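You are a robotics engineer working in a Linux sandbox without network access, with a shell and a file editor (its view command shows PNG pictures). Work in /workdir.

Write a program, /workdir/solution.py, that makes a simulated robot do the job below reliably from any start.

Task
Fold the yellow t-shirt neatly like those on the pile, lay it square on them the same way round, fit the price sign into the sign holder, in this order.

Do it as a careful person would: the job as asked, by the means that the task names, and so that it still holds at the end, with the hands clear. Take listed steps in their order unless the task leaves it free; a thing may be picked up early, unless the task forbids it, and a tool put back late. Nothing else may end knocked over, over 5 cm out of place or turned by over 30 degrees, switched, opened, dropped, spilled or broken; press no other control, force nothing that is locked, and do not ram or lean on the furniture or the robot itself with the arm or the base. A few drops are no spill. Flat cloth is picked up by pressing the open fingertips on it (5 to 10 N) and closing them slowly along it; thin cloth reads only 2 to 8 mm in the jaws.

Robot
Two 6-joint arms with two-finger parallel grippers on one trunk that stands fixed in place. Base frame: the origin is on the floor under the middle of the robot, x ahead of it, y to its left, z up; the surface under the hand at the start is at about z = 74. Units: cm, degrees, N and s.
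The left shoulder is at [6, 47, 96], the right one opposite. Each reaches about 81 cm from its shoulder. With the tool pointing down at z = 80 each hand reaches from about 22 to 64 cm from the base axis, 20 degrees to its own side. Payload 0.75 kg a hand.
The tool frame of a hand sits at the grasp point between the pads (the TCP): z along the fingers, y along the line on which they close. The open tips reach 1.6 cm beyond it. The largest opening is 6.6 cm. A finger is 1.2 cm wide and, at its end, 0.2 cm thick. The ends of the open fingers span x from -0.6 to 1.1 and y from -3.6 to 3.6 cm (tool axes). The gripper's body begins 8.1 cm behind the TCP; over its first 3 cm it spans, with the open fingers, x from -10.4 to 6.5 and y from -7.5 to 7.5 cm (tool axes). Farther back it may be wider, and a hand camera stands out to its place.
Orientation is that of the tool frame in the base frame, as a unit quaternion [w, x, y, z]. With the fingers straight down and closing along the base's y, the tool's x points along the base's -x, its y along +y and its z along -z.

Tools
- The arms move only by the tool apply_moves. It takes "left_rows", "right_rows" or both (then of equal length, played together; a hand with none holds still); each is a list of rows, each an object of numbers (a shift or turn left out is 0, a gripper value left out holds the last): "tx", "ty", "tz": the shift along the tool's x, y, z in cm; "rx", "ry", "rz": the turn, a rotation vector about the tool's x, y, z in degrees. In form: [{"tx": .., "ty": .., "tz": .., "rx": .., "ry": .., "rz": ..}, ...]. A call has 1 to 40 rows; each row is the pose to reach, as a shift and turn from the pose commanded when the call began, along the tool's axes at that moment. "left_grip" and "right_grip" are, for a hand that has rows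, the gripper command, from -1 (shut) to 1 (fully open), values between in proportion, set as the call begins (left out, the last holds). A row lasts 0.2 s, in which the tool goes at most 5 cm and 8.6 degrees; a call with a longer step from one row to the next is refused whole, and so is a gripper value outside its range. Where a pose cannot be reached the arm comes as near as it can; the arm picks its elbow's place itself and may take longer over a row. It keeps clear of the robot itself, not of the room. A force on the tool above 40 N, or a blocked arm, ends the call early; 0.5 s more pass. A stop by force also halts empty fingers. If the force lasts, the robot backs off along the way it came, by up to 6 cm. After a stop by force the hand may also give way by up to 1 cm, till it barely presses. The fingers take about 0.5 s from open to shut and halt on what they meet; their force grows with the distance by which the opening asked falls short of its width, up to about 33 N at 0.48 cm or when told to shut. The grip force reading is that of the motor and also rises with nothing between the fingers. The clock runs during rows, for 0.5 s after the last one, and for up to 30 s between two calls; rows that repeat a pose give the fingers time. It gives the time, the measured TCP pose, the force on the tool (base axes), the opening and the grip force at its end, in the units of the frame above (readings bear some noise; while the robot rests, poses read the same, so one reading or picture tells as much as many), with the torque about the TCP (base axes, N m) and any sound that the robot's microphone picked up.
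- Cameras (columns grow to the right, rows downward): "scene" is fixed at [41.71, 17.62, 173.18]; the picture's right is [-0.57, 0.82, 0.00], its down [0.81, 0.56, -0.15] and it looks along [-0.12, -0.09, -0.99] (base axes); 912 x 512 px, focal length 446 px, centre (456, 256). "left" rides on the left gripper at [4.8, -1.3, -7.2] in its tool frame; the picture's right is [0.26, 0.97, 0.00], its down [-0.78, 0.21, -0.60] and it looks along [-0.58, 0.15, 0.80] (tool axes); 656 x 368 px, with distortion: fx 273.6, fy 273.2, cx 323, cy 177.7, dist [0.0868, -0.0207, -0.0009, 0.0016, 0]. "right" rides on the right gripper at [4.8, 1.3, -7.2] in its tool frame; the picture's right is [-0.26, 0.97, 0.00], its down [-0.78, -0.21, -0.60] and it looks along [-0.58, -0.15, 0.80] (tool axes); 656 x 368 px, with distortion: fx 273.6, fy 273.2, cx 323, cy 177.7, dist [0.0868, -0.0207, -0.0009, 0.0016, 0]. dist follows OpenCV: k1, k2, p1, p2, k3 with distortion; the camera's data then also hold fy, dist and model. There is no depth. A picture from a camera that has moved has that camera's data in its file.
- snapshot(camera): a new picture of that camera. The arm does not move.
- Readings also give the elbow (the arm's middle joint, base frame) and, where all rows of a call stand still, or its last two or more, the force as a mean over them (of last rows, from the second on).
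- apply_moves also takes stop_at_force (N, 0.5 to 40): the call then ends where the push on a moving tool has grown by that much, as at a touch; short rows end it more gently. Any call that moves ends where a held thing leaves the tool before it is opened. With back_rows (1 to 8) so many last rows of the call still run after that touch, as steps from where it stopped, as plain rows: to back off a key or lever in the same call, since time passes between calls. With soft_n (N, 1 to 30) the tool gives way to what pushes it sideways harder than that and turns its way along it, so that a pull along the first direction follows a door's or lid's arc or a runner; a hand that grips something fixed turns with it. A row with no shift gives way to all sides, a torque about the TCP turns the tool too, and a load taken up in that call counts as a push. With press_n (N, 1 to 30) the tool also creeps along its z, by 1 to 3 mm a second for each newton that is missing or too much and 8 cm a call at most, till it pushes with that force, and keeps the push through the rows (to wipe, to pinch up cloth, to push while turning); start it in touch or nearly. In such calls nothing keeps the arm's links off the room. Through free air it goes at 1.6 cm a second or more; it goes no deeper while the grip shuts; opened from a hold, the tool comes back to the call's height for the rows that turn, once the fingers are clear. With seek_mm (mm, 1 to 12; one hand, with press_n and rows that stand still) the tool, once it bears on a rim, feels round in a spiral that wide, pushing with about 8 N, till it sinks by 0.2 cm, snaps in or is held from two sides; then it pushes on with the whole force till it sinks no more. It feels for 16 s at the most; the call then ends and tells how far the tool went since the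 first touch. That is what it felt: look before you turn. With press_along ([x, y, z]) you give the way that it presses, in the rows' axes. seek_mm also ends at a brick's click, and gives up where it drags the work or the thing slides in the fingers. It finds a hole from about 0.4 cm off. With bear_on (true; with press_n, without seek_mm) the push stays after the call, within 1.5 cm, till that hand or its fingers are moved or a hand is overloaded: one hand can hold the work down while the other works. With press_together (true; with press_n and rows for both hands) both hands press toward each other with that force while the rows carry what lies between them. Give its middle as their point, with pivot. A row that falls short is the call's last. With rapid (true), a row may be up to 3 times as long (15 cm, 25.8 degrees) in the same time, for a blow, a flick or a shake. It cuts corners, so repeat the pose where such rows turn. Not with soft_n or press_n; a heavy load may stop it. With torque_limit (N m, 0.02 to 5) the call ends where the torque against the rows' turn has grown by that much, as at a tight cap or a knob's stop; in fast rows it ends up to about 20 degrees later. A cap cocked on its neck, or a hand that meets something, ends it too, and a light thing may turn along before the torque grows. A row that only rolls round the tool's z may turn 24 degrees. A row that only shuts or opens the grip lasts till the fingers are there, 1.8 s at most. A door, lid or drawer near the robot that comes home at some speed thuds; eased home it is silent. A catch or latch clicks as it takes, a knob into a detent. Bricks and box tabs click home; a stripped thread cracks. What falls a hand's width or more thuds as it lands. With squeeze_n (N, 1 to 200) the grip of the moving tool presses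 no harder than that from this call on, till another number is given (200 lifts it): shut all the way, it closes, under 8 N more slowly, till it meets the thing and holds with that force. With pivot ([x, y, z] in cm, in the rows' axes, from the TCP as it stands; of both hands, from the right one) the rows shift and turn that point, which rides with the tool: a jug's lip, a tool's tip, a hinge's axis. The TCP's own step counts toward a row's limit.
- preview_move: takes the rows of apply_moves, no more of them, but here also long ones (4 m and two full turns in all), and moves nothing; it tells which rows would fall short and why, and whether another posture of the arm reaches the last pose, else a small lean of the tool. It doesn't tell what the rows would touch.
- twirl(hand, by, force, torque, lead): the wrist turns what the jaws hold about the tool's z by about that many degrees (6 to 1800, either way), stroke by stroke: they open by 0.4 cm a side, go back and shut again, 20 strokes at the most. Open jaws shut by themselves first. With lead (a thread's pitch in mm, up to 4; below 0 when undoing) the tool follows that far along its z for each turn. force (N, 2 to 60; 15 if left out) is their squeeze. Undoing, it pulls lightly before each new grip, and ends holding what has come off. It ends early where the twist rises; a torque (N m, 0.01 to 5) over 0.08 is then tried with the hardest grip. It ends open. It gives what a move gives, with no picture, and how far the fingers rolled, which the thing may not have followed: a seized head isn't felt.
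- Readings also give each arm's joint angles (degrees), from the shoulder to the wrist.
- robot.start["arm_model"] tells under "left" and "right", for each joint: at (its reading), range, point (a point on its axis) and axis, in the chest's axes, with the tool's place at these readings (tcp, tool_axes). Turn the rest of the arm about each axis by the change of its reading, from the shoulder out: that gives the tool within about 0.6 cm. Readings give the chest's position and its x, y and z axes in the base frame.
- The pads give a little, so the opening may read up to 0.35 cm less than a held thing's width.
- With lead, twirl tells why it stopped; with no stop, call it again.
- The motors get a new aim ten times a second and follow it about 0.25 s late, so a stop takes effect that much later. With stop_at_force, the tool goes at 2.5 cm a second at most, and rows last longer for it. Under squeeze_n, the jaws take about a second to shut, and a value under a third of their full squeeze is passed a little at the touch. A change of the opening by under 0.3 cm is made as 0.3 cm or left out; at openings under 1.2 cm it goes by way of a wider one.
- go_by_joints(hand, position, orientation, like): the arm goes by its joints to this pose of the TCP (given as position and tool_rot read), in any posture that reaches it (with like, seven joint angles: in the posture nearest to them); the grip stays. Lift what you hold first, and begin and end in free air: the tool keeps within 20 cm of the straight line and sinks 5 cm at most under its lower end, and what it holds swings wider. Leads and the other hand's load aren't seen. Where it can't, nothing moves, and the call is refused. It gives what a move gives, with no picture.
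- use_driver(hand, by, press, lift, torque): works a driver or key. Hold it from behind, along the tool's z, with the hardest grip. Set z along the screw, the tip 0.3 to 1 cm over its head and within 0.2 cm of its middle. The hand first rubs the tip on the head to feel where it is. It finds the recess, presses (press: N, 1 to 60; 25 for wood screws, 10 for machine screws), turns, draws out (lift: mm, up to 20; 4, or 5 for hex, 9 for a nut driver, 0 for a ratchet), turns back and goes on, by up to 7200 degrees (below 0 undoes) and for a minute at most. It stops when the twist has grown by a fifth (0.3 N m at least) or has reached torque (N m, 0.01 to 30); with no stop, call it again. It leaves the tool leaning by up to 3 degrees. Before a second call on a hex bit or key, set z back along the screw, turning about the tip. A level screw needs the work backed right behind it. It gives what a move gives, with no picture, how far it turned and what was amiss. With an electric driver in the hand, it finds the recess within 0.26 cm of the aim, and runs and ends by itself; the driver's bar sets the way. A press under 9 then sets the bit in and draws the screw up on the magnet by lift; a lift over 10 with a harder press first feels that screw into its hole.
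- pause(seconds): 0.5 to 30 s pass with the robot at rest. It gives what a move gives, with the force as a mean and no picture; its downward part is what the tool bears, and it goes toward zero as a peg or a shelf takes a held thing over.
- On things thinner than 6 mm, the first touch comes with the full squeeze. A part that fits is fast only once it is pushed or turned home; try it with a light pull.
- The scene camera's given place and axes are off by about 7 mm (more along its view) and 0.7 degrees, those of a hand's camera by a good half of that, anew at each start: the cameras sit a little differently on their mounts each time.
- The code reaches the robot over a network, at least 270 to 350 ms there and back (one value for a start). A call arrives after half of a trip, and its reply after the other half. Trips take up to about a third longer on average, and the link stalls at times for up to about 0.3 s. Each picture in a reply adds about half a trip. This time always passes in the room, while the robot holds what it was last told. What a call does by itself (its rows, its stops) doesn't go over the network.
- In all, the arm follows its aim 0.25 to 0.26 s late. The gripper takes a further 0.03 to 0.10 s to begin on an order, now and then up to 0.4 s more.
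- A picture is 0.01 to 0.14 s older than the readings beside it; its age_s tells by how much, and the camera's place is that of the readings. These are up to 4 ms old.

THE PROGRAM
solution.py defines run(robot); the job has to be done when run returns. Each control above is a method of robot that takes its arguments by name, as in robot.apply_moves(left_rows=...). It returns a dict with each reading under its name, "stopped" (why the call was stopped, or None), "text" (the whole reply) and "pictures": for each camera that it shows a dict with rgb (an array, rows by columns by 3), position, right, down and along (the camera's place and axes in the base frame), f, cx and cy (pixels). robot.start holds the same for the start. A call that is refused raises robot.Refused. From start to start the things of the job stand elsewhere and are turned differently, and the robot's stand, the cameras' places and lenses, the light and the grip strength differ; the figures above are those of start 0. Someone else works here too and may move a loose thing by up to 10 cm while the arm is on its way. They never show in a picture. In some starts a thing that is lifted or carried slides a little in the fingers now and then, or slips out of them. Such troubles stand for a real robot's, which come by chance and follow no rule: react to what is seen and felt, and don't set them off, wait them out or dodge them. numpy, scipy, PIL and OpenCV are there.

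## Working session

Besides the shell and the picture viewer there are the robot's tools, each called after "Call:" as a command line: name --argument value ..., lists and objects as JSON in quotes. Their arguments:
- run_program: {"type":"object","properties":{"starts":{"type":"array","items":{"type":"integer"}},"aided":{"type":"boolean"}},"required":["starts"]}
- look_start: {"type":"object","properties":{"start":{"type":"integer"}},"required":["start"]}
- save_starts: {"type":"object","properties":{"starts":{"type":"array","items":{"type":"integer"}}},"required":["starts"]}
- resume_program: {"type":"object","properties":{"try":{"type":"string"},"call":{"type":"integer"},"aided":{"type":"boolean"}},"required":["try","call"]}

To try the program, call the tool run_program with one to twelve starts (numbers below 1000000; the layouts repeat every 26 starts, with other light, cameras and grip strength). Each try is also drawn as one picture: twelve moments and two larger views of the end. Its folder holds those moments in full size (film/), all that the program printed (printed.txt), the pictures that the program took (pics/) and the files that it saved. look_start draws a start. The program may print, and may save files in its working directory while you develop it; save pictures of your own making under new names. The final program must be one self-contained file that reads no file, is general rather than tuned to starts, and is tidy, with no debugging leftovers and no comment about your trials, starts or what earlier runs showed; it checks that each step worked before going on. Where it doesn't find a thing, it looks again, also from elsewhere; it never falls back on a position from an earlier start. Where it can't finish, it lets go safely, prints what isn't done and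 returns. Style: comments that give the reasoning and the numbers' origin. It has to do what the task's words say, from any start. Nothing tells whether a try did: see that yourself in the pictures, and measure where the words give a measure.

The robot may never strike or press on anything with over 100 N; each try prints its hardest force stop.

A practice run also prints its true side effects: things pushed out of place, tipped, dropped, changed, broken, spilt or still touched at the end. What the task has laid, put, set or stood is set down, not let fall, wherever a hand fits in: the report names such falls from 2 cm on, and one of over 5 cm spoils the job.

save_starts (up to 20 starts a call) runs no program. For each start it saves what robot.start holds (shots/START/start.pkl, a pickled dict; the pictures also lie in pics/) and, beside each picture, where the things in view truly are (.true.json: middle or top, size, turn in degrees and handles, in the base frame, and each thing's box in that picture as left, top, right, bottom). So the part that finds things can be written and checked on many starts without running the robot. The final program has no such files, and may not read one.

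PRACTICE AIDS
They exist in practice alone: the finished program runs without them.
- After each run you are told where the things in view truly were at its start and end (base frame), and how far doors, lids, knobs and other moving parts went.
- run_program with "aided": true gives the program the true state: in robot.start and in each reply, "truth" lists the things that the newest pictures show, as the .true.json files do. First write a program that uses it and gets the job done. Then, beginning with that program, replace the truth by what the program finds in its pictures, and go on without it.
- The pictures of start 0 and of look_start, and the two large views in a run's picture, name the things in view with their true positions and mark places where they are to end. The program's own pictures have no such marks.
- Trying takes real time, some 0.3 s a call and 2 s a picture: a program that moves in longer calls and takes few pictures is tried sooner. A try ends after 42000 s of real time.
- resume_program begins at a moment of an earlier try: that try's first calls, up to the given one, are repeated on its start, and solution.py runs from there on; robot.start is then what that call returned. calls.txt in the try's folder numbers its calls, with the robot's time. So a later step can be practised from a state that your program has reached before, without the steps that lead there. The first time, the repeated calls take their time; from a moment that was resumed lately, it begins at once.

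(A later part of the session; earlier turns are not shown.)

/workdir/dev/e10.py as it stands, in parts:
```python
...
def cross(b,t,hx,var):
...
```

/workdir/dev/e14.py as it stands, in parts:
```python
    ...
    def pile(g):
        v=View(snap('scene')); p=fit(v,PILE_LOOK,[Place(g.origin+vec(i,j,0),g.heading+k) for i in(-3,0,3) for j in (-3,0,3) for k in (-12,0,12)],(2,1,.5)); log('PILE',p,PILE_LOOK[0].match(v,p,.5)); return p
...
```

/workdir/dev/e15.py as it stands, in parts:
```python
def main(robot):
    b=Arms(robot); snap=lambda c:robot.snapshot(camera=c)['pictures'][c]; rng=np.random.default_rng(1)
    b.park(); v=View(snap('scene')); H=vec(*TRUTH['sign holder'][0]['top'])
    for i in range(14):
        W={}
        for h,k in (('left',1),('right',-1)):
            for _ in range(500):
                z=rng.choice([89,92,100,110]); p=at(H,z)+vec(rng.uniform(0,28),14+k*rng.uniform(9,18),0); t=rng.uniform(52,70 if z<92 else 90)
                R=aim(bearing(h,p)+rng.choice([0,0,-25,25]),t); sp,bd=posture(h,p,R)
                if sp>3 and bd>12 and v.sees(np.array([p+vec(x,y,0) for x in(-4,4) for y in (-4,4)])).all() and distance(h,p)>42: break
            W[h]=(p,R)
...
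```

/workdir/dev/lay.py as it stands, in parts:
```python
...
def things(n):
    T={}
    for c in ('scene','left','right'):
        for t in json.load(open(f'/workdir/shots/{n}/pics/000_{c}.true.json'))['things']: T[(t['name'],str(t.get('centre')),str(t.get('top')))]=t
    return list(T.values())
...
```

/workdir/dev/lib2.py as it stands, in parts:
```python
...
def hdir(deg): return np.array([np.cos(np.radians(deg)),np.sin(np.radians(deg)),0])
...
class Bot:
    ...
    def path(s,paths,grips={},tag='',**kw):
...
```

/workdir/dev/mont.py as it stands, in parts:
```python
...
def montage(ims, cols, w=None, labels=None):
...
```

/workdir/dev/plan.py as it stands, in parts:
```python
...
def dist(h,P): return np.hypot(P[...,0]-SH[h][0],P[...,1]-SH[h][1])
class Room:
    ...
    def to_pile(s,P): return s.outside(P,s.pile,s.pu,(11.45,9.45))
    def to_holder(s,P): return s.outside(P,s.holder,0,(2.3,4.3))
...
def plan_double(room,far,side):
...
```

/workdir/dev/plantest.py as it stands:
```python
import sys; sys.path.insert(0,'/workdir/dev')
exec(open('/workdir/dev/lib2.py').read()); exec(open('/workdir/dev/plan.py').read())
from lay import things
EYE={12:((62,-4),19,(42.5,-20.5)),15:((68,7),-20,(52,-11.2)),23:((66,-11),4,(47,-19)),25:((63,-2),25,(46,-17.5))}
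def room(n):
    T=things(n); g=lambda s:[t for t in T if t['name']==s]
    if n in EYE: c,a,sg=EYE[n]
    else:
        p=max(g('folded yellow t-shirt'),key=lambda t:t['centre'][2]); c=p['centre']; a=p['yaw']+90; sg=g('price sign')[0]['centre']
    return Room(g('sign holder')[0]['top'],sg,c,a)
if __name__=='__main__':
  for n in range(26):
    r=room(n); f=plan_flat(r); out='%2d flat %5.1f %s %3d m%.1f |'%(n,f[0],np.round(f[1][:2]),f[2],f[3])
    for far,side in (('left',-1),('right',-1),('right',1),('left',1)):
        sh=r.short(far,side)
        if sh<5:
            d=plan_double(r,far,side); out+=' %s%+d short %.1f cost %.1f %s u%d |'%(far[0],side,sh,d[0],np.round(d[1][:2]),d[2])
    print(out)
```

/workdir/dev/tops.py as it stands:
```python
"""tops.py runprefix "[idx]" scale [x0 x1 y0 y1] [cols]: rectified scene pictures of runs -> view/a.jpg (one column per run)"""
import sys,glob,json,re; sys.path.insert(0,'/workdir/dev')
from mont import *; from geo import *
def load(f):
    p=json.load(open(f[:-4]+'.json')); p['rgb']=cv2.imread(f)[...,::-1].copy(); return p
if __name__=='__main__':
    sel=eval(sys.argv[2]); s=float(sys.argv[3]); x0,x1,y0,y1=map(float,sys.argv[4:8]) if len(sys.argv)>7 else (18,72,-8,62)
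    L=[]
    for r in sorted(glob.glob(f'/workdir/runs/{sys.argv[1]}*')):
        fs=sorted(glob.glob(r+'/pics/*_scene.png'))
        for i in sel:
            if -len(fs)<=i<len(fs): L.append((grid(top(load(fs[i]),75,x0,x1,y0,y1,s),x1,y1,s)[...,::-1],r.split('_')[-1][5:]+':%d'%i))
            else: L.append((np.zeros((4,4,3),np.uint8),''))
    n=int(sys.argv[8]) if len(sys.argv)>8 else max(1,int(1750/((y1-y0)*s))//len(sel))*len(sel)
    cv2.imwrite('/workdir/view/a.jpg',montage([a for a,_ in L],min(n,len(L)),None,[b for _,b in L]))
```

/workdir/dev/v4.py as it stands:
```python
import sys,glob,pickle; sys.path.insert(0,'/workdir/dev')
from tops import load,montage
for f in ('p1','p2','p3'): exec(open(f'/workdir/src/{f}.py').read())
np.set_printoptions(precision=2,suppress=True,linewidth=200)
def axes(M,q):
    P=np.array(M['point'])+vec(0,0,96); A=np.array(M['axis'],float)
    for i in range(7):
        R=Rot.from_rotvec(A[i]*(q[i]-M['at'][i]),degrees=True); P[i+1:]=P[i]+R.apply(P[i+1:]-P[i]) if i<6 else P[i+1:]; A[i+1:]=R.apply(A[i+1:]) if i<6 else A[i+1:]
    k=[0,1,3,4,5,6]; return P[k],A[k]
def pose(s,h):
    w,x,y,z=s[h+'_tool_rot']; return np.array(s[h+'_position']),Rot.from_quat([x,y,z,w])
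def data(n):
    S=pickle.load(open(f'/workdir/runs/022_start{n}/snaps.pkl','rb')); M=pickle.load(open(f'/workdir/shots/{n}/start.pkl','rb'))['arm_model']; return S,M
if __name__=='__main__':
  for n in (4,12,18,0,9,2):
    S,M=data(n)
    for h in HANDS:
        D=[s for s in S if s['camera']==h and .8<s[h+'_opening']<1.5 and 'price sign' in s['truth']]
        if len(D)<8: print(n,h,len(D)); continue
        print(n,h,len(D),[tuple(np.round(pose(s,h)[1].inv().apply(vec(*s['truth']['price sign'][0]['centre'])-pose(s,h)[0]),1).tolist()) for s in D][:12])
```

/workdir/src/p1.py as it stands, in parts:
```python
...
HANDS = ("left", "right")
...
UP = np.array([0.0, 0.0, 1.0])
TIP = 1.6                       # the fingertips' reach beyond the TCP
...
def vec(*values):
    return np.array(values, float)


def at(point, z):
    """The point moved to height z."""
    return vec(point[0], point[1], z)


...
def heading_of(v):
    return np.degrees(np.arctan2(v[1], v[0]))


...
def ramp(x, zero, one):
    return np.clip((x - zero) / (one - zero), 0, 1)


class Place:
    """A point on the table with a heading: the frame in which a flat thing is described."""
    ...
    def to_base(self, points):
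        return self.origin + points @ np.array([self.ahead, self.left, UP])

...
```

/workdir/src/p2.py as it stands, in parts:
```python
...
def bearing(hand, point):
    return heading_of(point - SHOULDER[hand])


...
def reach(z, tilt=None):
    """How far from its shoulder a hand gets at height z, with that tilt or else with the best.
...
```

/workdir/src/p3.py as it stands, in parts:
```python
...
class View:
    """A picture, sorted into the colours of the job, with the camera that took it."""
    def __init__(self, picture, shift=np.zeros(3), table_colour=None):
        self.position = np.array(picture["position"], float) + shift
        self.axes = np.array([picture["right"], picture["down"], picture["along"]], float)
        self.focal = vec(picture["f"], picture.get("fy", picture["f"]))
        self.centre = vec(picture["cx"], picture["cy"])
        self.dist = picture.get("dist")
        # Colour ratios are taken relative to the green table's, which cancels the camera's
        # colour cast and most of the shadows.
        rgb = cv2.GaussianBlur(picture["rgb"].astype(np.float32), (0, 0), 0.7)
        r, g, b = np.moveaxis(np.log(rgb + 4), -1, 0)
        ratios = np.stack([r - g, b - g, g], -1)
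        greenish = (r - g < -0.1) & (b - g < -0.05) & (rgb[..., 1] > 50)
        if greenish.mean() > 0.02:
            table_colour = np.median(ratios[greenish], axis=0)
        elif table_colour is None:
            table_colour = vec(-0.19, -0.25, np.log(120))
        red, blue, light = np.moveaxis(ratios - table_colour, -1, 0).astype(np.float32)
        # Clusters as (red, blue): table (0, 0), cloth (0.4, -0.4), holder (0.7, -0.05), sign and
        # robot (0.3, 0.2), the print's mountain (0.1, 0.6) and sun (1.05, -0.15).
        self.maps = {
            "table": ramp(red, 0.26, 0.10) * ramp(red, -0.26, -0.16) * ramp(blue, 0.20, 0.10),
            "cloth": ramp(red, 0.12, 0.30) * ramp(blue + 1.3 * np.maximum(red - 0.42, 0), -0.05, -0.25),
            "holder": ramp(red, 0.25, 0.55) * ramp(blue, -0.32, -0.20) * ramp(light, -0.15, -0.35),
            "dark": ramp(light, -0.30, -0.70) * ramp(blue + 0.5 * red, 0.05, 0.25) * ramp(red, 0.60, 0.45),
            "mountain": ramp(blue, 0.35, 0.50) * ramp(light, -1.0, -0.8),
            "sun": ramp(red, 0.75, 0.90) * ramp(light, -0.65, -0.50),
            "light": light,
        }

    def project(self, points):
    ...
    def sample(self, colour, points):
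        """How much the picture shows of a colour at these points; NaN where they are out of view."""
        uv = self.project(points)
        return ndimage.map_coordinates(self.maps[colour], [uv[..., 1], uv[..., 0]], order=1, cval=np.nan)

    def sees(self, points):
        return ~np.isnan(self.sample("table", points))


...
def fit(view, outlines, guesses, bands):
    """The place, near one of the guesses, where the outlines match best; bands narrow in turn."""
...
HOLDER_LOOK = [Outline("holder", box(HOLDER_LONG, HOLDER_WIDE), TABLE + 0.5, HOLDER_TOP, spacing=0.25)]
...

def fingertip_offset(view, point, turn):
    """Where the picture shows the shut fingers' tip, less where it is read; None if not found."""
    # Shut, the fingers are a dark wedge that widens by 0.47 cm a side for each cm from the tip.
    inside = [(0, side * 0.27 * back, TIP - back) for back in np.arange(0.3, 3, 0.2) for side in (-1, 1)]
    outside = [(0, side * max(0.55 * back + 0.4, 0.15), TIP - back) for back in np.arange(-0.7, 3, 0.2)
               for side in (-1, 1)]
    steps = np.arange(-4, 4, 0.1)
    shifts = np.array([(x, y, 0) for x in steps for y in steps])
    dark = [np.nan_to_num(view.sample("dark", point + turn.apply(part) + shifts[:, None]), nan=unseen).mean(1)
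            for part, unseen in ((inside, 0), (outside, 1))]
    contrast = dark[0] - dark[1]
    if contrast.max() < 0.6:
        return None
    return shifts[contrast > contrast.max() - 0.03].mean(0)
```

```bash
cd /workdir && cat > dev/v5.py <<'EOF'
from v4 import *
def jac(M,q,p):
    P,A=axes(M,q); return np.cross(A,p-P).T*np.pi/180
def signs(n,h):
    S,M=data(n); D=[s for s in S if s['camera']==h and .8<s[h+'_opening']<1.5 and 'price sign' in s['truth']]
    return D,M[h]
def fitsign(n,h,extra=False):
    D,M=signs(n,h); A=[];y=[]
    for i,s in enumerate(D):
        p,R=pose(s,h); c=vec(*s['truth']['price sign'][0]['centre']); J=jac(M,s[h+'_joint angles'],c); Rm=R.as_matrix()
        A.append(np.hstack([J[:,:5],Rm[:,[0,2]],Rm[:,[0,2]]*i/len(D),np.eye(3)])); y.append(c-p)
    A=np.vstack(A); y=np.concatenate(y); pr=np.diag(.12/vec(3,3,3,5,5,.4,5,.5,.5,.3,.3,.3))
    x=np.linalg.lstsq(np.vstack([A,pr]),np.r_[y,np.zeros(12)],rcond=None)[0]; r=(y-A@x).reshape(-1,3)
    return x,r
if __name__=='__main__':
  for n,h in ((4,'right'),(12,'left'),(12,'right'),(18,'right'),(0,'right'),(9,'right'),(2,'right')):
    x,r=fitsign(n,h); print(n,h,'dq',x[:5],'off',x[5:7],'slide',x[7:9],'base',x[9:],'rms',r.std(0),'max',np.abs(r).max(0))
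EOF
cd dev; python3 v5.py
```

```text
4 right dq [-2.22 -0.58 -0.05  7.12  0.32] off [0.1  2.58] slide [0.42 0.16] base [-0.03 -0.57  0.08] rms [0.14 0.17 0.08] max [0.54 0.73 0.19]
12 left dq [ 1.03  0.11 -0.55 -3.06 -0.06] off [0.43 1.25] slide [0.96 0.66] base [-0.2  -0.19 -0.09] rms [0.07 0.06 0.11] max [0.15 0.18 0.22]
12 right dq [-0.24 -0.07  0.11  0.94 -1.19] off [0.38 1.62] slide [0.07 0.01] base [-0.3  -0.09  0.06] rms [0.03 0.03 0.03] max [0.06 0.07 0.09]
18 right dq [-0.2   0.23 -0.37  0.56  0.45] off [0.47 1.95] slide [0.78 0.65] base [-0.    0.05  0.03] rms [0.05 0.06 0.16] max [0.12 0.13 0.4 ]
0 right dq [ 0.64  0.31 -0.46 -2.3   1.26] off [-0.04  1.38] slide [0.12 0.76] base [ 0.21  0.14 -0.01] rms [0.04 0.05 0.11] max [0.09 0.16 0.25]
9 right dq [ 0.7   0.67 -0.73 -1.48 -1.39] off [0.54 1.29] slide [0.77 0.78] base [-0.57 -0.06  0.13] rms [0.06 0.08 0.17] max [0.09 0.15 0.34]
2 right dq [ 0.09  0.08  0.06 -0.33  0.76] off [0.17 1.67] slide [0.36 0.67] base [0.35 0.01 0.  ] rms [0.04 0.03 0.08] max [0.09 0.05 0.14]
```

```bash
cd /workdir/dev && cat > v6.py <<'EOF'
from v5 import *
import os
def tips(n):
    f=f'/tmp/tips{n}.pkl'
    if os.path.exists(f): return pickle.load(open(f,'rb'))
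    S,M=data(n); S=[s for s in S if s['camera']=='scene']; fs=sorted(glob.glob(f'/workdir/runs/022_start{n}/pics/*_scene.png'))[1:]; O=[]
    for i in range(1,15):
        v=View(load(fs[i]))
        for h in HANDS:
            p,R=pose(S[i],h); o=fingertip_offset(v,p,R)
            if o is not None: O.append((i,h,p+R.apply(UP)*TIP,o,S[i][h+'_joint angles']))
    v=View(load(fs[0])); H=vec(*S[0]['truth']['sign holder'][0]['top']); hp=fit(v,HOLDER_LOOK,[Place(H+vec(i,j,0),90) for i in range(-3,4) for j in range(-3,4)],(.8,.4))
    r=(O,v.position,at(H,76),hp.origin-at(H,0),M); pickle.dump(r,open(f,'wb')); return r
def seen(cam,p):
    """2x3: shift in the level plane through p caused by a 3D shift; 2x6 camera part"""
    d=p-cam; F=np.eye(3)[:2]-np.outer(d[:2]/d[2],UP)
    return F,F@np.hstack([np.eye(3),np.cross(np.eye(3),d).T*np.pi/180])
def solve(O,cam,M,sig=.15):
    A=[];y=[]
    for i,h,p,o,q in O:
        F,C=seen(cam,p); a=np.zeros((2,20)); a[:,:6]=C; k=6+7*HANDS.index(h); a[:,k:k+5]=F@jac(M[h],q,p)[:,:5]; a[:,k+5:k+7]=np.eye(2); A.append(a); y.append(o[:2])
    A=np.vstack(A); y=np.concatenate(y); pr=np.diag(1/vec(.6,.6,1,.6,.6,.6,*[1.3,.5,.5,9,1.2,.3,.3]*2))
    for k in (6,13): pr[k+3,k]=3.2/.6; pr[k+3,k+3]=1/.6
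    x=np.linalg.lstsq(np.vstack([A/sig,pr]),np.r_[y/sig,np.zeros(20)],rcond=None)[0]; return x,(y-A@x).reshape(-1,2)
WORK=[]
def work(n,h,x,cam,H,ho,M):
    xs,_=fitsign(n,h); D,_=signs(n,h); E=[];E0=[]; k=6+7*HANDS.index(h)
    for s in D:
        p,R=pose(s,h); q=s[h+'_joint angles']
        if p[2]<92 and abs(q[4])<100:
            J=jac(M[h],q,p)[:,:5]; true=J@xs[:5]+xs[9:]; est=J@x[k:k+5]+vec(*x[k+5:k+7],0)
            E.append((true-est)[:2]+(ho[:2]-seen(cam,H)[1]@x[:6])); E0.append(true[:2]+ho[:2])
    return np.array(E),np.array(E0)
if __name__=='__main__':
  for n in (4,12,18,0,9,2):
    O,cam,H,ho,M=tips(n); x,r=solve(O,cam,M); print(n,len(O),'cam',x[:6],'L',x[6:13],'R',x[13:],'rms',r.std(0),'max',np.abs(r).max(),'holder res',ho[:2]-seen(cam,H)[1]@x[:6])
    for h in HANDS:
        if len(signs(n,h)[0])>8:
            for sub in (range(15),range(1,7),range(7,12),range(1,4),range(11,15)):
                xx,_=solve([o for o in O if o[0] in sub],cam,M); E,E0=work(n,h,xx,cam,H,ho,M); print('    ',h,len(sub),'mean',E.mean(0),'std',E.std(0),end=' |')
            print(' raw',E0.mean(0),E0.std(0))
EOF
python3 v6.py | sed 's/     right//g; s/     left//g'
```

```text
4 28 cam [-0.02 -0.5   0.13  0.58  0.47  0.3 ] L [ 0.73 -0.2   0.1  -2.39  0.01  0.12  0.15] R [-2.25  0.11  0.68  7.56  0.48 -0.13 -0.28] rms [0.14 0.15] max 0.46716343079588385 holder res [ 0.44 -0.16]
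 15 mean [ 0.87 -0.1 ] std [0.12 0.09] | 6 mean [ 1.18 -0.5 ] std [0.32 0.28] | 5 mean [ 0.55 -0.04] std [0.05 0.04] | 3 mean [ 1.02 -0.13] std [0.19 0.15] | 4 mean [0.72 0.14] std [0.04 0.03] | raw [ 0.73 -0.87] [1.07 0.81]
12 24 cam [-0.28 -0.74 -1.59 -0.59  0.39  0.55] L [ 0.49 -0.45 -0.21 -2.13 -0.73  0.27  0.36] R [-0.16  1.22 -0.56  0.62  2.36 -0.34 -0.54] rms [0.54 0.13] max 2.1765243797386833 holder res [0.87 0.37]
 15 mean [-0.03 -0.32] std [0.15 0.11] | 6 mean [ 0.3  -0.02] std [0.08 0.05] | 5 mean [ 0.79 -0.85] std [0.28 0.17] | 3 mean [ 0.42 -0.08] std [0.11 0.07] | 4 mean [0.31 0.17] std [0.1  0.06] | raw [-0.16 -1.99] [0.43 0.26]
 15 mean [1.47 1.38] std [0.41 0.38] | 6 mean [0.46 0.51] std [0.09 0.08] | 5 mean [3.49 1.87] std [0.79 0.69] | 3 mean [0.52 0.48] std [0.09 0.08] | 4 mean [0.26 0.51] std [0.19 0.25] | raw [ 0.44 -1.2 ] [0.17 0.19]
18 23 cam [-0.67 -0.05  0.25  0.01  0.71  0.45] L [-0.36  0.02 -0.15  0.98 -0.97 -0.22  0.2 ] R [-0.42 -0.2  -0.13  1.06  0.15  0.05 -0.21] rms [0.08 0.06] max 0.16633664859814545 holder res [ 0.61 -0.38]
 15 mean [ 0.41 -0.06] std [0.06 0.06] | 6 mean [ 0.72 -0.24] std [0.14 0.12] | 5 mean [ 0.44 -0.08] std [0.07 0.07] | 3 mean [ 0.74 -0.24] std [0.14 0.13] | 4 mean [ 0.47 -0.07] std [0.08 0.07] | raw [-1.14 -0.58] [0.08 0.07]
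0 27 cam [ 0.16 -1.84 -0.77  1.78  0.46 -1.73] L [ 0.22 -0.76  0.13 -1.85 -1.03 -0.33  0.95] R [ 0.25 -1.69 -1.28 -3.58 -5.03  0.37 -1.41] rms [0.61 1.17] max 3.571110882046093 holder res [ 0.52 -0.35]
 15 mean [-1.92 -0.22] std [0.84 0.76] | 6 mean [-0.33 -0.16] std [0.82 0.57] | 5 mean [0.27 0.35] std [0.07 0.06] | 3 mean [ 0.52 -0.39] std [0.24 0.22] | 4 mean [-4.3   3.72] std [1.5  1.46] | raw [-0.58  1.37] [0.29 0.24]
9 26 cam [-0.24 -0.52 -0.55  0.09  0.27 -0.18] L [ 0.03 -0.06 -0.35 -0.12 -0.21  0.25  0.01] R [ 0.32 -0.44  0.07 -0.72 -1.58 -0.31 -0.14] rms [0.07 0.12] max 0.3109236538598807 holder res [ 0.69 -0.41]
 15 mean [ 0.43 -0.05] std [0.09 0.1 ] | 6 mean [0.42 0.73] std [0.27 0.19] | 5 mean [0.65 0.13] std [0.11 0.12] | 3 mean [0.27 0.61] std [0.24 0.15] | 4 mean [0.42 0.35] std [0.08 0.05] | raw [-0.28  0.03] [0.29 0.29]
2 26 cam [-1.55 -0.05 -0.53  0.08 -0.78 -0.68] L [ 0.95  0.51 -1.26 -2.45 -0.08 -0.53  0.68] R [-0.15 -0.24  0.35  0.08  1.13  0.14 -0.69] rms [0.67 0.57] max 2.692408409092053 holder res [-0.42 -0.94]
 15 mean [-0.08 -0.05] std [0.05 0.05] | 6 mean [0.46 0.13] std [0.09 0.05] | 5 mean [ 0.83 -0.59] std [0.23 0.25] | 3 mean [ 0.62 -0.95] std [0.35 0.26] | 4 mean [-0.02 -1.83] std [0.23 0.18] | raw [-0.7  -1.25] [0.06 0.09]
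```

```bash
cd /workdir/dev && cat > v7.py <<'EOF'
from v6 import *
L=[]
for n in (4,12,18,0,9,2):
    O,cam,H,ho,M=tips(n); O=list(O); bad=[]
    while True:
        x,r=solve(O,cam,M); k=np.linalg.norm(r,axis=1).argmax()
        if np.linalg.norm(r[k])<.45: break
        bad.append(O.pop(k))
    print(n,len(O),'L',x[6:13],'R',x[13:],'rms',r.std(0),'holder res',ho[:2]-seen(cam,H)[1]@x[:6],[(o[0],o[1],np.round(o[4][4:]).tolist()) for o in bad])
    for h in HANDS:
        if len(signs(n,h)[0])>8: E,E0=work(n,h,x,cam,H,ho,M); print('    ',h,E.mean(0),E.std(0))
    fs=sorted(glob.glob(f'/workdir/runs/022_start{n}/pics/*_scene.png'))[1:]
    for i,h,p,o,q in bad:
        pic=load(fs[i]); v=View(pic); im=pic['rgb'][...,::-1].copy(); a=v.project(p).astype(int); c=v.project(p+o).astype(int)
        cv2.circle(im,tuple(a.tolist()),2,(0,0,255),-1); cv2.circle(im,tuple(c.tolist()),2,(255,255,0),-1); im=cv2.copyMakeBorder(im,70,70,70,70,0); L.append(cv2.resize(im[a[1]:a[1]+140,a[0]:a[0]+140],(210,210)))
cv2.imwrite('/workdir/view/a.jpg',montage(L,7))
EOF
python3 v7.py
```

```text
4 26 L [ 0.61 -0.09  0.31 -2.14  0.14 -0.04  0.33] R [-2.2   0.13  0.26  6.99 -0.14 -0.05 -0.41] rms [0.08 0.05] holder res [0.29 0.19] [(4, 'right', [-172.0, 3.0, 169.0]), (3, 'right', [-172.0, 4.0, 170.0])]
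     right [0.43 0.15] [0.09 0.06]
12 23 L [ 0.76  0.1  -0.1  -2.58 -0.64 -0.05  0.09] R [ 0.1  -0.16  0.04 -0.06 -0.43 -0.06 -0.09] rms [0.1  0.07] holder res [0.33 0.64] [(8, 'right', [49.0, -50.0, -34.0])]
     left [0.04 0.17] [0.1  0.06]
     right [0.3  0.59] [0.14 0.17]
18 23 L [-0.36  0.02 -0.15  0.98 -0.97 -0.22  0.2 ] R [-0.42 -0.2  -0.13  1.06  0.15  0.05 -0.21] rms [0.08 0.06] holder res [ 0.61 -0.38] []
     right [ 0.41 -0.06] [0.06 0.06]
0 24 L [ 0.54  0.05  0.6  -2.01 -0.74 -0.12  0.26] R [ 0.59  0.24 -0.3  -2.4   0.72  0.05 -0.14] rms [0.12 0.12] holder res [0.05 0.06] [(12, 'right', [-174.0, 28.0, 174.0]), (4, 'right', [-175.0, 33.0, 175.0]), (5, 'right', [-175.0, 33.0, 176.0])]
     right [0.09 0.32] [0.06 0.06]
9 26 L [ 0.03 -0.06 -0.35 -0.12 -0.21  0.25  0.01] R [ 0.32 -0.44  0.07 -0.72 -1.58 -0.31 -0.14] rms [0.07 0.12] holder res [ 0.69 -0.41] []
     right [ 0.43 -0.05] [0.09 0.1 ]
2 22 L [ 0.12 -0.19  0.32 -0.7   0.21 -0.08  0.17] R [-0.05 -0.13  0.09 -0.22  1.52 -0.12 -0.36] rms [0.13 0.14] holder res [-0.66 -0.21] [(11, 'left', [175.0, 15.0, -174.0]), (1, 'left', [129.0, 47.0, -141.0]), (6, 'right', [-1.0, 30.0, 1.0]), (3, 'right', [71.0, 20.0, -80.0])]
     right [-0.04  0.32] [0.04 0.07]
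```

View /workdir/view/a.jpg

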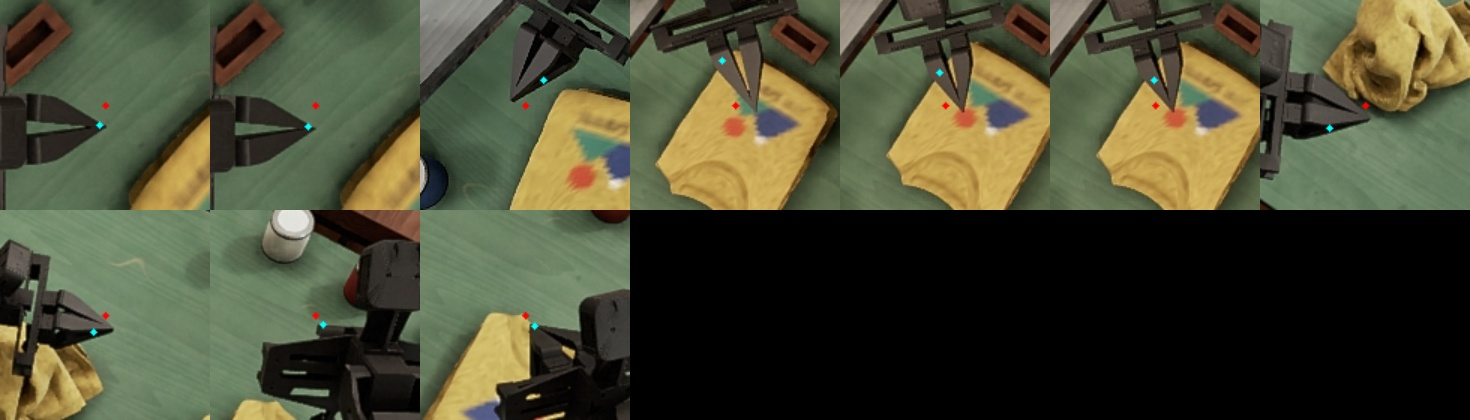

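```bash
cd /workdir/dev && cat > v8.py <<'EOF'
from v4 import *; from lay import things
R=[]
for n in range(46):
    p=load(f'/workdir/shots/{n}/pics/000_scene.png'); H=[t for t in things(n) if t['name']=='sign holder'][0]['top']; c=np.array(p['position']); a=np.array(p['along']); C=c+a*(74-c[2])/a[2]
    R.append([*C[:2],*(C[:2]-H[:2]),*c,256/p['f']*(c[2]-74),np.degrees(np.arccos(-a[2]))])
R=np.array(R); print(R.min(0)); print(np.percentile(R,10,axis=0));print(R.mean(0));print(np.percentile(R,90,axis=0)); print(R.max(0))
EOF
python3 v8.py
```

```text
[ 24.9  -13.43 -10.49 -14.43   1.7  -25.37 165.99  34.68   4.21]
[ 28.32  -1.21  -9.41   3.8   29.89 -17.18 169.01  34.86   9.13]
[ 33.99   6.07  -3.85  11.26  47.11   8.86 176.09  43.    16.44]
[ 39.82  16.24   2.06  18.42  66.64  29.92 199.55  51.1   22.36]
[ 56.24  19.28  17.74  23.28  79.92  35.73 212.28  57.01  26.17]
```

```bash
cd /workdir && python3 - <<'EOF'
s=open('src/p3.py').read()
i=s.index('def fingertip_offset')
s=s[:i]+'''def fingertip_offset(view, point, turn):
    """Where the picture shows the shut fingers' tip, less where it is read; None if not found."""
    # Shut, the fingers are a dark wedge that widens by 0.45 cm a side for each cm from the tip.
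    inside = [(0, side * 0.3 * back, TIP - back) for back in np.arange(0.5, 4.4, 0.2) for side in (-1, 1)]
    outside = [(0, side * max(0.55 * back + 0.3, 0.15), TIP - back) for back in np.arange(-0.5, 3.4, 0.2)
               for side in (-1, 1)]
    steps = np.arange(-5, 5, 0.1)
    shifts = np.array([(x, y, 0) for x in steps for y in steps])
    dark = [np.nan_to_num(view.sample("dark", point + turn.apply(part) + shifts[:, None]), nan=unseen).mean(1)
            for part, unseen in ((inside, 0), (outside, 1))]
    contrast = dark[0] - dark[1]
    if contrast.max() < 0.7:
        return None
    return shifts[contrast > contrast.max() - 0.02].mean(0)
'''
open('src/p3.py','w').write(s)
EOF
rm /tmp/tips*.pkl; cd dev; cat > v7.py <<'EOF'
from v6 import *
import v6
def solve2(O,cam,M,S,sig=.15):
    A=[];y=[]
    for i,h,p,o,q in O:
        F,C=seen(cam,p); a=np.zeros((2,20)); a[:,:6]=C; k=6+7*HANDS.index(h); a[:,k:k+5]=F@jac(M[h],q,p)[:,:5]; a[:,k+5:k+7]=np.eye(2); A.append(a); y.append(o[:2])
    A=np.vstack(A); y=np.concatenate(y); pr=np.diag(1/vec(*S[0],*S[1]*2))
    for k in (6,13): pr[k+3,k]=3.2/.6; pr[k+3,k+3]=1/.6
    x=np.linalg.lstsq(np.vstack([A/sig,pr]),np.r_[y/sig,np.zeros(20)],rcond=None)[0]; return x,(y-A@x).reshape(-1,2)
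e=1e-3
for name,S in (('full',([.6,.6,1,.6,.6,.6],[1.3,.5,.5,9,1.2,.3,.3])),('d14+xy',([.6,.6,1,.6,.6,.6],[1.3,e,e,9,e,.3,.3])),('d14',([.6,.6,1,.6,.6,.6],[1.3,e,e,9,e,e,e]))):
  print(name); T=[]
  for n in (4,12,18,0,9,2):
    O,cam,H,ho,M=tips(n); O=[o for o in O if abs(o[4][4])<100]; n0=len(O)
    while True:
        x,r=solve2(O,cam,M,S); k=np.linalg.norm(r,axis=1).argmax()
        if np.linalg.norm(r[k])<.6: break
        O.pop(k)
    for h in HANDS:
        if len(signs(n,h)[0])>8: E,E0=work(n,h,x,cam,H,ho,M); k=6+7*HANDS.index(h); print('  ',n,h,n0,len(O),x[[k,k+3]],r.std(0),'err',E.mean(0),E.std(0)); T.append(E.mean(0))
  print(np.mean(T,0),np.std(T,0))
EOF
python3 v7.py
```

```text
full
   4 right 4 4 [-1.84  5.95] [0.06 0.06] err [-0.01  0.54] [0.26 0.17]
   12 left 9 9 [ 0.66 -2.19] [0.08 0.04] err [ 0.21 -0.07] [0.13 0.08]
   12 right 9 9 [-0.23  0.72] [0.08 0.04] err [0.43 0.42] [0.08 0.08]
   18 right 16 16 [-0.4   1.13] [0.09 0.06] err [ 0.43 -0.19] [0.07 0.07]
   0 right 3 3 [-0.15  0.43] [0.04 0.03] err [-0.52  0.16] [0.37 0.29]
   9 right 14 14 [ 1.09 -3.52] [0.06 0.05] err [0.39 0.43] [0.28 0.21]
   2 right 1 1 [ 0. -0.] [0. 0.] err [-0.88 -0.4 ] [0.06 0.09]
[0.01 0.13] [0.48 0.33]
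d14+xy
   4 right 4 4 [-1.83  5.91] [0.07 0.07] err [0.11 0.49] [0.21 0.15]
   12 left 9 9 [ 0.68 -2.32] [0.12 0.09] err [ 0.29 -0.14] [0.15 0.07]
   12 right 9 9 [-0.22  0.67] [0.12 0.09] err [0.49 0.42] [0.14 0.13]
   18 right 16 16 [-0.44  1.23] [0.14 0.14] err [ 0.09 -0.03] [0.08 0.08]
   0 right 3 3 [-0.01 -0.03] [0.06 0.03] err [-0.41  0.25] [0.29 0.23]
   9 right 14 14 [ 1.28 -4.16] [0.06 0.05] err [0.38 0.56] [0.34 0.27]
   2 right 1 1 [ 0. -0.] [0. 0.] err [-0.88 -0.39] [0.06 0.09]
[0.01 0.17] [0.45 0.33]
d14
   4 right 4 4 [-1.83  5.93] [0.07 0.07] err [0.12 0.5 ] [0.21 0.15]
   12 left 9 9 [ 0.71 -2.37] [0.12 0.1 ] err [ 0.29 -0.19] [0.14 0.06]
   12 right 9 9 [-0.16  0.5 ] [0.12 0.1 ] err [0.44 0.45] [0.14 0.14]
   18 right 16 16 [-0.65  1.79] [0.14 0.15] err [ 0.19 -0.2 ] [0.14 0.13]
   0 right 3 3 [-0.12  0.33] [0.06 0.03] err [-0.37  0.18] [0.33 0.27]
   9 right 14 14 [ 1.38 -4.48] [0.06 0.05] err [0.31 0.58] [0.37 0.3 ]
   2 right 1 1 [ 0. -0.] [0. 0.] err [-0.91 -0.34] [0.06 0.09]
[0.01 0.14] [0.45 0.35]
```

```bash
cd /workdir/dev && cat > v9.py <<'EOF'
from v6 import *
L=[]
for n in (4,12,18,0,9,2):
    S,M=data(n); S=[s for s in S if s['camera']=='scene']; fs=sorted(glob.glob(f'/workdir/runs/022_start{n}/pics/*_scene.png'))[1:]; A=[];B=[]
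    for i in range(1,15,2):
        pic=load(fs[i]); v=View(pic); h=HANDS[i//2%2]; p,R=pose(S[i],h); a=v.project(p).astype(int)
        c=lambda im:cv2.resize(cv2.copyMakeBorder(im,40,40,40,40,0)[max(a[1],0):max(a[1],0)+80,max(a[0],0):max(a[0],0)+80],(120,120))
        A+=[c(pic['rgb'][...,::-1].copy()),c(np.dstack([(v.maps['dark']*255).astype(np.uint8)]*3))]
    L+=A
cv2.imwrite('/workdir/view/a.jpg',montage(L,14))
EOF
python3 v9.py
```

```text
(no output)
```

View /workdir/view/a.jpg

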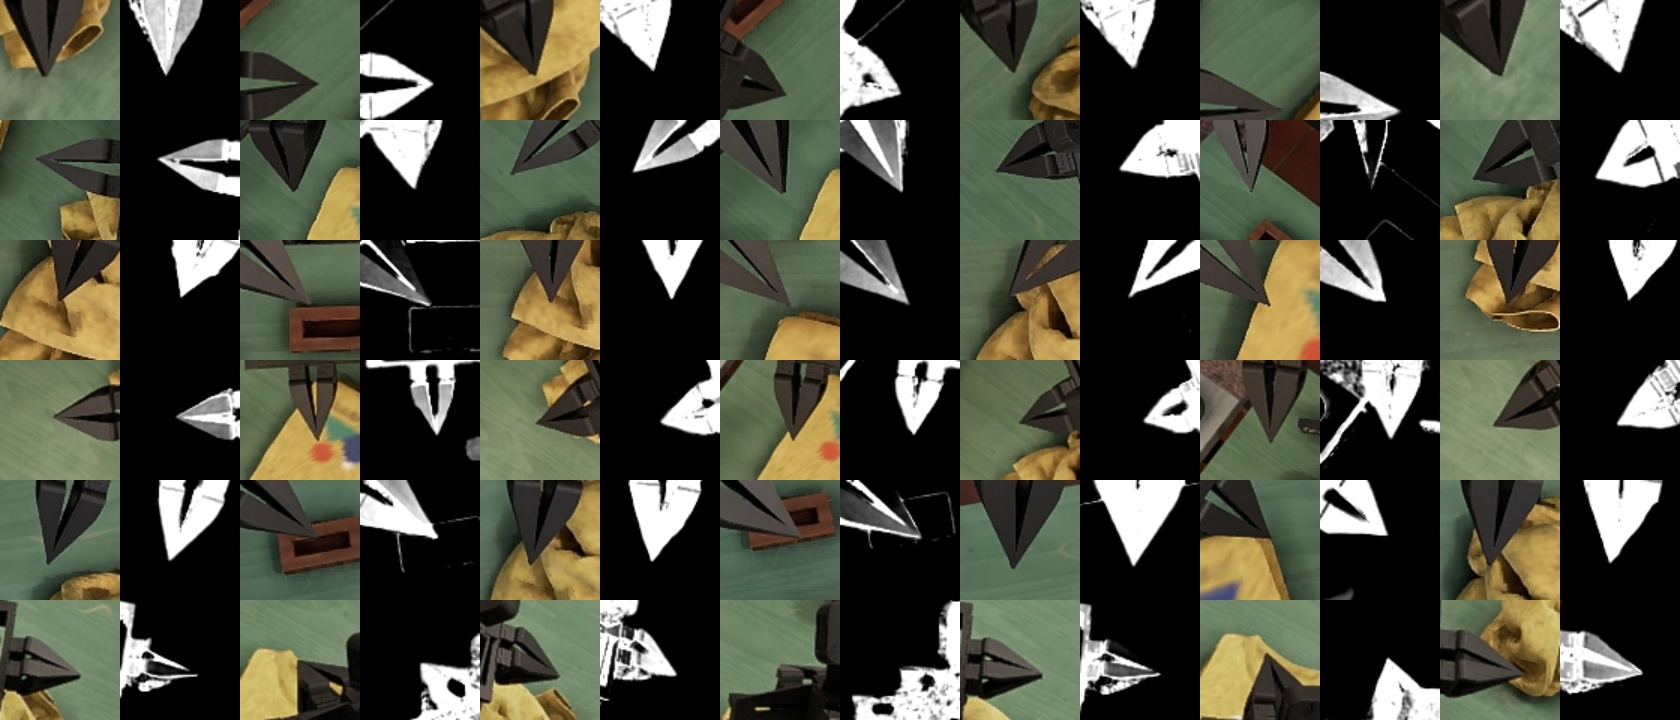

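```bash
cd /workdir && python3 - <<'EOF'
s=open('src/p3.py').read()
i=s.index('def fingertip_offset')
s=s[:i]+'''def fingertip_offset(view, empty, tip, along):
    """Where a picture shows the shut fingers' tip, less where it is read; None if it is hidden.

    The fingers are the grey wedge that the picture without hands doesn't show.
    """
    ray = tip - view.position
    place = Place(tip, heading_of(along - ray * along[2] / ray[2]))
    steps = np.arange(-6, 6, 0.1)
    own = np.stack(np.meshgrid(steps, steps, tip[2], indexing="ij"), -1)[:, :, 0]
    points = place.to_base(own)
    labels, count = ndimage.label(ndimage.binary_opening(view.sample("grey", points) - empty.sample("grey", points) > 0.4))
    if not count:
        return None
    wedge = own[labels == np.bincount(labels.ravel())[1:].argmax() + 1]
    back = wedge[:, 0].max() - wedge[:, 0]
    end = wedge[back < 0.25].mean(0)
    # The wedge widens by 0.9 cm for each cm; the gripper's body, if it hides the tip, is blunt.
    widths = [np.ptp(wedge[back < depth, 1]) for depth in (0.55, 1.55)]
    if widths[0] > 1.3 or not 0.8 < widths[1] < 3 or not view.sees(place(end[0] + 1, end[1], tip[2])[None])[0]:
        return None
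    return place(end[0] + 0.3, end[1]) - place.origin
'''
s=s.replace('''            "mountain":''','''            "grey": ramp(light, 0.25, 0.05) * ramp(blue + 0.5 * red, 0.08, 0.26) * ramp(red, 0.60, 0.45)
                    * ramp(blue - red, 0.45, 0.30),
            "mountain":''')
open('src/p3.py','w').write(s)
s=open('dev/v6.py').read()
s=s.replace("o=fingertip_offset(v,p,R)","o=fingertip_offset(v,View(load(fs[0])),p+R.apply(UP)*TIP,R.apply(UP))")
open('dev/v6.py','w').write(s)
EOF
rm /tmp/tips*.pkl; cd dev; python3 v7.py
```

```text
full
   4 right 4 4 [-1.89  6.15] [0.05 0.04] err [0.17 0.49] [0.18 0.13]
   12 left 14 14 [ 0.76 -2.46] [0.07 0.06] err [ 0.33 -0.  ] [0.11 0.07]
   12 right 14 14 [-0.17  0.52] [0.07 0.06] err [0.3  0.34] [0.07 0.08]
   18 right 16 16 [-0.35  1.02] [0.06 0.06] err [ 0.31 -0.08] [0.05 0.05]
   0 right 3 3 [-0.08  0.24] [0.03 0.02] err [-0.28  0.19] [0.34 0.26]
   9 right 14 14 [ 1.17 -3.76] [0.09 0.07] err [0.28 0.35] [0.29 0.23]
   2 right 3 3 [-2.15  6.36] [0.23 0.09] err [-4.04 -0.14] [0.56 0.54]
[-0.42  0.16] [1.49 0.23]
d14+xy
   4 right 4 4 [-1.89  6.15] [0.05 0.04] err [0.18 0.49] [0.18 0.13]
   12 left 14 14 [ 0.75 -2.55] [0.13 0.12] err [ 0.47 -0.05] [0.12 0.05]
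   12 right 14 14 [-0.27  0.79] [0.13 0.12] err [0.51 0.36] [0.14 0.12]
   18 right 16 16 [-0.41  1.18] [0.09 0.14] err [ 0.1  -0.02] [0.08 0.07]
   0 right 3 3 [ 0.   -0.04] [0.04 0.02] err [-0.2   0.26] [0.29 0.23]
   9 right 14 14 [ 1.32 -4.24] [0.09 0.07] err [0.3  0.44] [0.35 0.28]
   2 right 3 3 [-2.91  8.7 ] [0.26 0.09] err [-4.21 -0.11] [0.62 0.42]
[-0.41  0.2 ] [1.57 0.23]
d14
   4 right 4 4 [-1.89  6.16] [0.05 0.04] err [0.18 0.49] [0.18 0.12]
   12 left 14 14 [ 0.93 -2.87] [0.13 0.12] err [ 0.45 -0.21] [0.08 0.04]
   12 right 14 14 [-0.21  0.65] [0.13 0.12] err [0.44 0.37] [0.14 0.13]
   18 right 16 16 [-0.54  1.53] [0.09 0.14] err [ 0.17 -0.13] [0.11 0.11]
   0 right 3 3 [-0.13  0.36] [0.04 0.02] err [-0.16  0.18] [0.33 0.27]
   9 right 14 14 [ 1.41 -4.55] [0.09 0.07] err [0.22 0.5 ] [0.37 0.31]
   2 right 3 3 [-4.22 12.57] [0.34 0.11] err [-3.52 -0.57] [0.87 0.58]
[-0.32  0.09] [1.32 0.37]
```

```bash
cd /workdir && cat > dev/shift2.py <<'EOF'
import sys; sys.path.insert(0,'/workdir/dev')
from plantest import *
import copy
def short(c,a,far,side):
    near='left' if far=='right' else 'right'; u=hdir(a); l=hdir(a+90)*side; N=c-u*11.2
    return max(dist(h,N+u*k+l*t)+0.4-reach(z) for h,k in ((far,17.8),(near,1.8)) for t,z in ((9.3,82.5),(-10,97.5),(5,116)))
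def clear(r):
    C=np.array([r.pile+hdir(r.pu)*11.45*i+hdir(r.pu+90)*9.45*j for i in(-1,1) for j in (-1,1)])
    H=np.array([r.holder+A(2.15*i,4.05*j,0) for i in(-1,1) for j in (-1,0,1)])
    return min(r.to_holder(C).min(),r.to_pile(H).min(),r.to_pile(r.sign)-3,C[:,1].min()-(r.holder[1]-18)+1)
for n in range(26):
    r=room(n); out='%2d H%s P%s %3d'%(n,r.holder[:2],np.round(r.pile[:2]),r.pu)
    for far,side in (('left',-1),('right',-1),('right',1),('left',1)):
        best=(99,)
        for dx in np.arange(-16,3,1.):
          for dy in np.arange(-14,19,1.):
                if np.hypot(dx,dy)>best[0]: continue
                q=copy.copy(r); q.pile=r.pile+A(dx,dy,0); c=np.hypot(dx,dy)
                if c<best[0] and short(q.pile,q.pu,far,side)<0 and (c==0 or clear(q)>.7): best=(c,dx,dy,0,q)
        if best[0]<99:
            d=plan_double(best[4],far,side); out+=' | %s%+d (%3d,%3d) D%5.1f u%3d a%3d'%(far[0],side,*best[1:3],d[0],d[2],abs(bearing(far,best[4].pile+hdir(r.pu)*6.5+hdir(r.pu+90)*side*9)-r.pu))
        else: out+=' | none'+' '*26
    print(out)
EOF
timeout 550 python3 dev/shift2.py; cat dev/fitclear.py | head -40
```

```text
 0 H[33.5  1. ] P[50.  4.]   4 | l-1 (  0,  0) D -4.2 u  5 a 49 | r-1 (  0,  0) D -0.9 u  5 a 35 | r+1 ( -1, -2) D  2.4 u-30 a 45 | l+1 (  0,  0) D -2.0 u 35 a 38
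 1 H[38.5 -4. ] P[57. -2.]  14 | l-1 ( -4,  5) D -3.9 u 10 a 56 | r-1 (  0,  0) D -2.2 u-55 a 18 | r+1 ( -2, -2) D  3.6 u-80 a 31 | l+1 ( -3,  2) D -0.1 u 20 a 48
 2 H[ 33.5 -19. ] P[ 56. -20.]   2 | l-1 ( -9, 16) D -1.1 u-35 a 53 | r-1 ( -5,  9) D -4.2 u  0 a 26 | r+1 ( -3,  7) D -2.0 u 20 a 37 | l+1 ( -7, 14) D -3.0 u 10 a 43
 3 H[ 38.5 -14. ] P[ 55. -16.]  18 | l-1 ( -5, 16) D -0.5 u-40 a 63 | r-1 ( -2, 11) D -2.0 u-60 a 13 | r+1 ( -2,  8) D  0.7 u 40 a 26 | l+1 ( -4, 13) D -3.1 u 25 a 57
 4 H[38.5  6. ] P[66. 12.]   4 | l-1 ( -7, -1) D  0.4 u-10 a 40 | r-1 (-12,-11) D  1.2 u-45 a 31 | none                           | l+1 ( -6, -5) D  2.8 u  5 a 31
 5 H[38.5  1. ] P[58.  4.]   1 | l-1 ( -2,  1) D -3.1 u  5 a 42 | none                           | none                           | l+1 (  0,  0) D105.6 u -5 a 30
 6 H[38.5 -4. ] P[58.  2.]   0 | l-1 ( -3,  2) D -3.6 u  5 a 43 | r-1 ( -3, -2) D -0.4 u-45 a 34 | r+1 ( -4, -5) D  3.6 u-85 a 44 | l+1 ( -1,  0) D -2.0 u 30 a 32
 7 H[ 38.5 -14. ] P[ 60. -13.] -18 | l-1 (-10, 11) D -1.4 u 15 a 33 | r-1 ( -2,  1) D -4.5 u-20 a 41 | r+1 (  0,  0) D -1.7 u 25 a 50 | l+1 ( -7, 10) D -2.4 u  5 a 19
 8 H[ 33.5 -14. ] P[ 50. -16.]  16 | l-1 ( -3, 13) D -3.0 u 20 a 64 | r-1 ( -1,  8) D -3.4 u-30 a 15 | r+1 ( -1,  5) D -2.3 u 35 a 28 | l+1 ( -3, 10) D -3.5 u 25 a 59
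 9 H[38.5 -4. ] P[60. -8.]   8 | l-1 ( -7, 10) D -4.0 u 10 a 52 | r-1 ( -2,  3) D -2.8 u-50 a 21 | r+1 ( -2,  0) D  3.8 u-85 a 32 | l+1 ( -6,  8) D -2.6 u 10 a 43
10 H[38.5 -4. ] P[56. -2.]  22 | l-1 ( -2,  5) D -3.5 u 10 a 63 | r-1 (  0,  0) D -2.1 u-55 a 11 | r+1 (  0, -1) D  3.7 u-85 a 24 | l+1 ( -1,  2) D -2.4 u 25 a 57
11 H[38.5 -4. ] P[58. -4.]   2 | l-1 ( -5,  6) D -4.0 u  0 a 47 | r-1 (  0,  0) D -2.6 u-55 a 28 | r+1 ( -2, -1) D  3.5 u-80 a 40 | l+1 ( -4,  3) D -2.3 u 20 a 37
12 H[33.5 -9. ] P[62. -4.]  19 | l-1 ( -9,  6) D -4.0 u 20 a 61 | r-1 ( -4,  2) D -3.9 u  5 a 13 | r+1 ( -5, -1) D -0.2 u-20 a 25 | l+1 ( -6,  6) D -3.5 u 20 a 51
13 H[38.5 -4. ] P[59.  3.] -26 | l-1 ( -2,  0) D -1.9 u-20 a 19 | r-1 ( -3, -5) D -1.7 u-70 a 59 | none                           | l+1 ( -3, -2) D  1.6 u 30 a  7
14 H[38.5 -4. ] P[59. -3.]  -9 | l-1 ( -4,  6) D -3.4 u  5 a 35 | r-1 ( -1, -1) D -1.6 u-65 a 39 | r+1 ( -3, -3) D  2.9 u-75 a 49 | l+1 ( -3,  3) D -2.0 u 20 a 24
15 H[38.5  1. ] P[68.  7.] -20 | l-1 (-10, -2) D -1.9 u-15 a 23 | none                           | none                           | l+1 (-10, -6) D  5.4 u-30 a 13
16 H[33.5  1. ] P[56. -3.]  -1 | l-1 ( -4,  4) D -4.2 u  0 a 45 | r-1 (  0,  0) D -2.8 u-50 a 32 | r+1 ( -2, -1) D  4.7 u-85 a 44 | l+1 ( -2,  2) D -2.2 u 30 a 34
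17 H[43.5 -4. ] P[66. -4.]  -5 | l-1 ( -7, 12) D -1.5 u -5 a 34 | none                           | none                           | l+1 ( -7,  8) D106.9 u-10 a 24
18 H[43.5  1. ] P[66.  7.] -19 | none                           | none                           | none                           | none                          
19 H[ 38.5 -14. ] P[ 57. -16.]   7 | l-1 ( -5, 18) D -1.5 u  5 a 51 | r-1 ( -4,  8) D -2.5 u-55 a 22 | r+1 ( -2,  6) D -1.7 u 50 a 33 | l+1 ( -5, 14) D -2.8 u 15 a 44
20 H[33.5 -9. ] P[65. -2.]  17 | l-1 ( -9,  8) D -3.0 u 25 a 56 | r-1 ( -7,  0) D -4.0 u  5 a 15 | r+1 ( -7, -3) D  0.3 u-75 a 26 | l+1 ( -7,  6) D -3.2 u 20 a 47
21 H[38.5 -4. ] P[57. -2.] -12 | l-1 ( -2,  5) D -3.3 u  5 a 33 | r-1 ( -1,  0) D -1.0 u-20 a 44 | r+1 (  0, -5) D  2.5 u-85 a 50 | l+1 ( -2,  1) D -1.2 u 40 a 23
22 H[38.5 -4. ] P[61. -5.]  -7 | l-1 ( -6,  9) D -3.5 u  5 a 37 | r-1 ( -1,  0) D -2.7 u-60 a 35 | r+1 ( -3, -2) D  1.1 u-85 a 45 | l+1 ( -6,  5) D -2.2 u 25 a 27
23 H[43.5 -9. ] P[ 66. -11.]   4 | l-1 ( -9, 18) D -1.5 u  5 a 43 | r-1 ( -7,  7) D -0.1 u-60 a 25 | none                           | l+1 ( -8, 15) D -0.2 u 25 a 34
24 H[33.5  1. ] P[56.  6.]   2 | l-1 (  0,  0) D -4.1 u  5 a 43 | r-1 ( -4, -3) D -0.6 u-35 a 36 | none                           | l+1 (  0,  0) D  2.3 u 35 a 31
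25 H[43.5 -4. ] P[63. -2.]  25 | l-1 ( -6,  9) D  1.9 u-10 a 61 | none                           | none                           | l+1 ( -5,  6) D  1.7 u 25 a 55
import pickle,re,sys,numpy as np
exec(open('/workdir/dev/lib2.py').read())
D=pickle.load(open('/workdir/runs/018_start2/prev.pkl','rb')); S=[]
for W,t,far in D:
    if t.startswith('every') or 'other arm' in t:
        S.append(({h:(W[h][0],Rot.from_quat(W[h][1])) for h in W},not t.startswith('every'),t))
print(len(D),len(S),sum(s[1] for s in S))
def balls(q):
    # x,y,z,r in the tool frame
    B=[(0,0,.8,q[0]),(0,0,-2,q[1]),(0,0,-5,q[2])]+[(0,y,-q[3],q[4]) for y in np.linspace(-q[5],q[5],5)]+[(-q[6],y,-q[7],q[8]) for y in(-1,1)]+[(-5,0,-11,q[9]),(q[10],0,-q[11],q[12])]+[(0,0,-z,q[13]) for z in(13,16,19,22)]
    return np.array(B)
RL=np.array([s[0]['left'][1].as_matrix() for s in S]); RR=np.array([s[0]['right'][1].as_matrix() for s in S]); PL=np.array([s[0]['left'][0] for s in S]); PR=np.array([s[0]['right'][0] for s in S]); Y=np.array([s[1] for s in S])
def gap(q):
    B=balls(q); L=PL[:,None]+np.einsum('nij,kj->nki',RL,B[:,:3]); R=PR[:,None]+np.einsum('nij,kj->nki',RR,B[:,:3])
    return (np.linalg.norm(L[:,:,None]-R[:,None],axis=-1)-B[:,3][:,None]-B[:,3]).min((1,2))
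q0=np.array([.8,1.5,2.2,9.5,2,5.5,8.2,8.5,2.5,2,4.5,9,2,3.])
from scipy.optimize import minimize
f=lambda x:np.logaddexp(0,np.where(Y,1,-1)*(gap(x[:-1])-x[-1])*3).sum()+2*((x[:-1]-q0)**2).sum()
g=gap(q0); print('prior: blocked gaps',np.round(np.percentile(g[Y],[50,90,97,100]),1),'free',np.round(np.percentile(g[~Y],[0,3,10,50]),1))
r=minimize(f,[*q0,1.],method='Powell'); g=gap(r.x[:-1]); print(np.round(r.x,1)); print('blocked gaps',np.round(np.percentile(g[Y],[50,90,97,100]),1),'free',np.round(np.percentile(g[~Y],[0,3,10,50]),1))
for s in S:
    if s[1]: print(s[2][:200]); break
```

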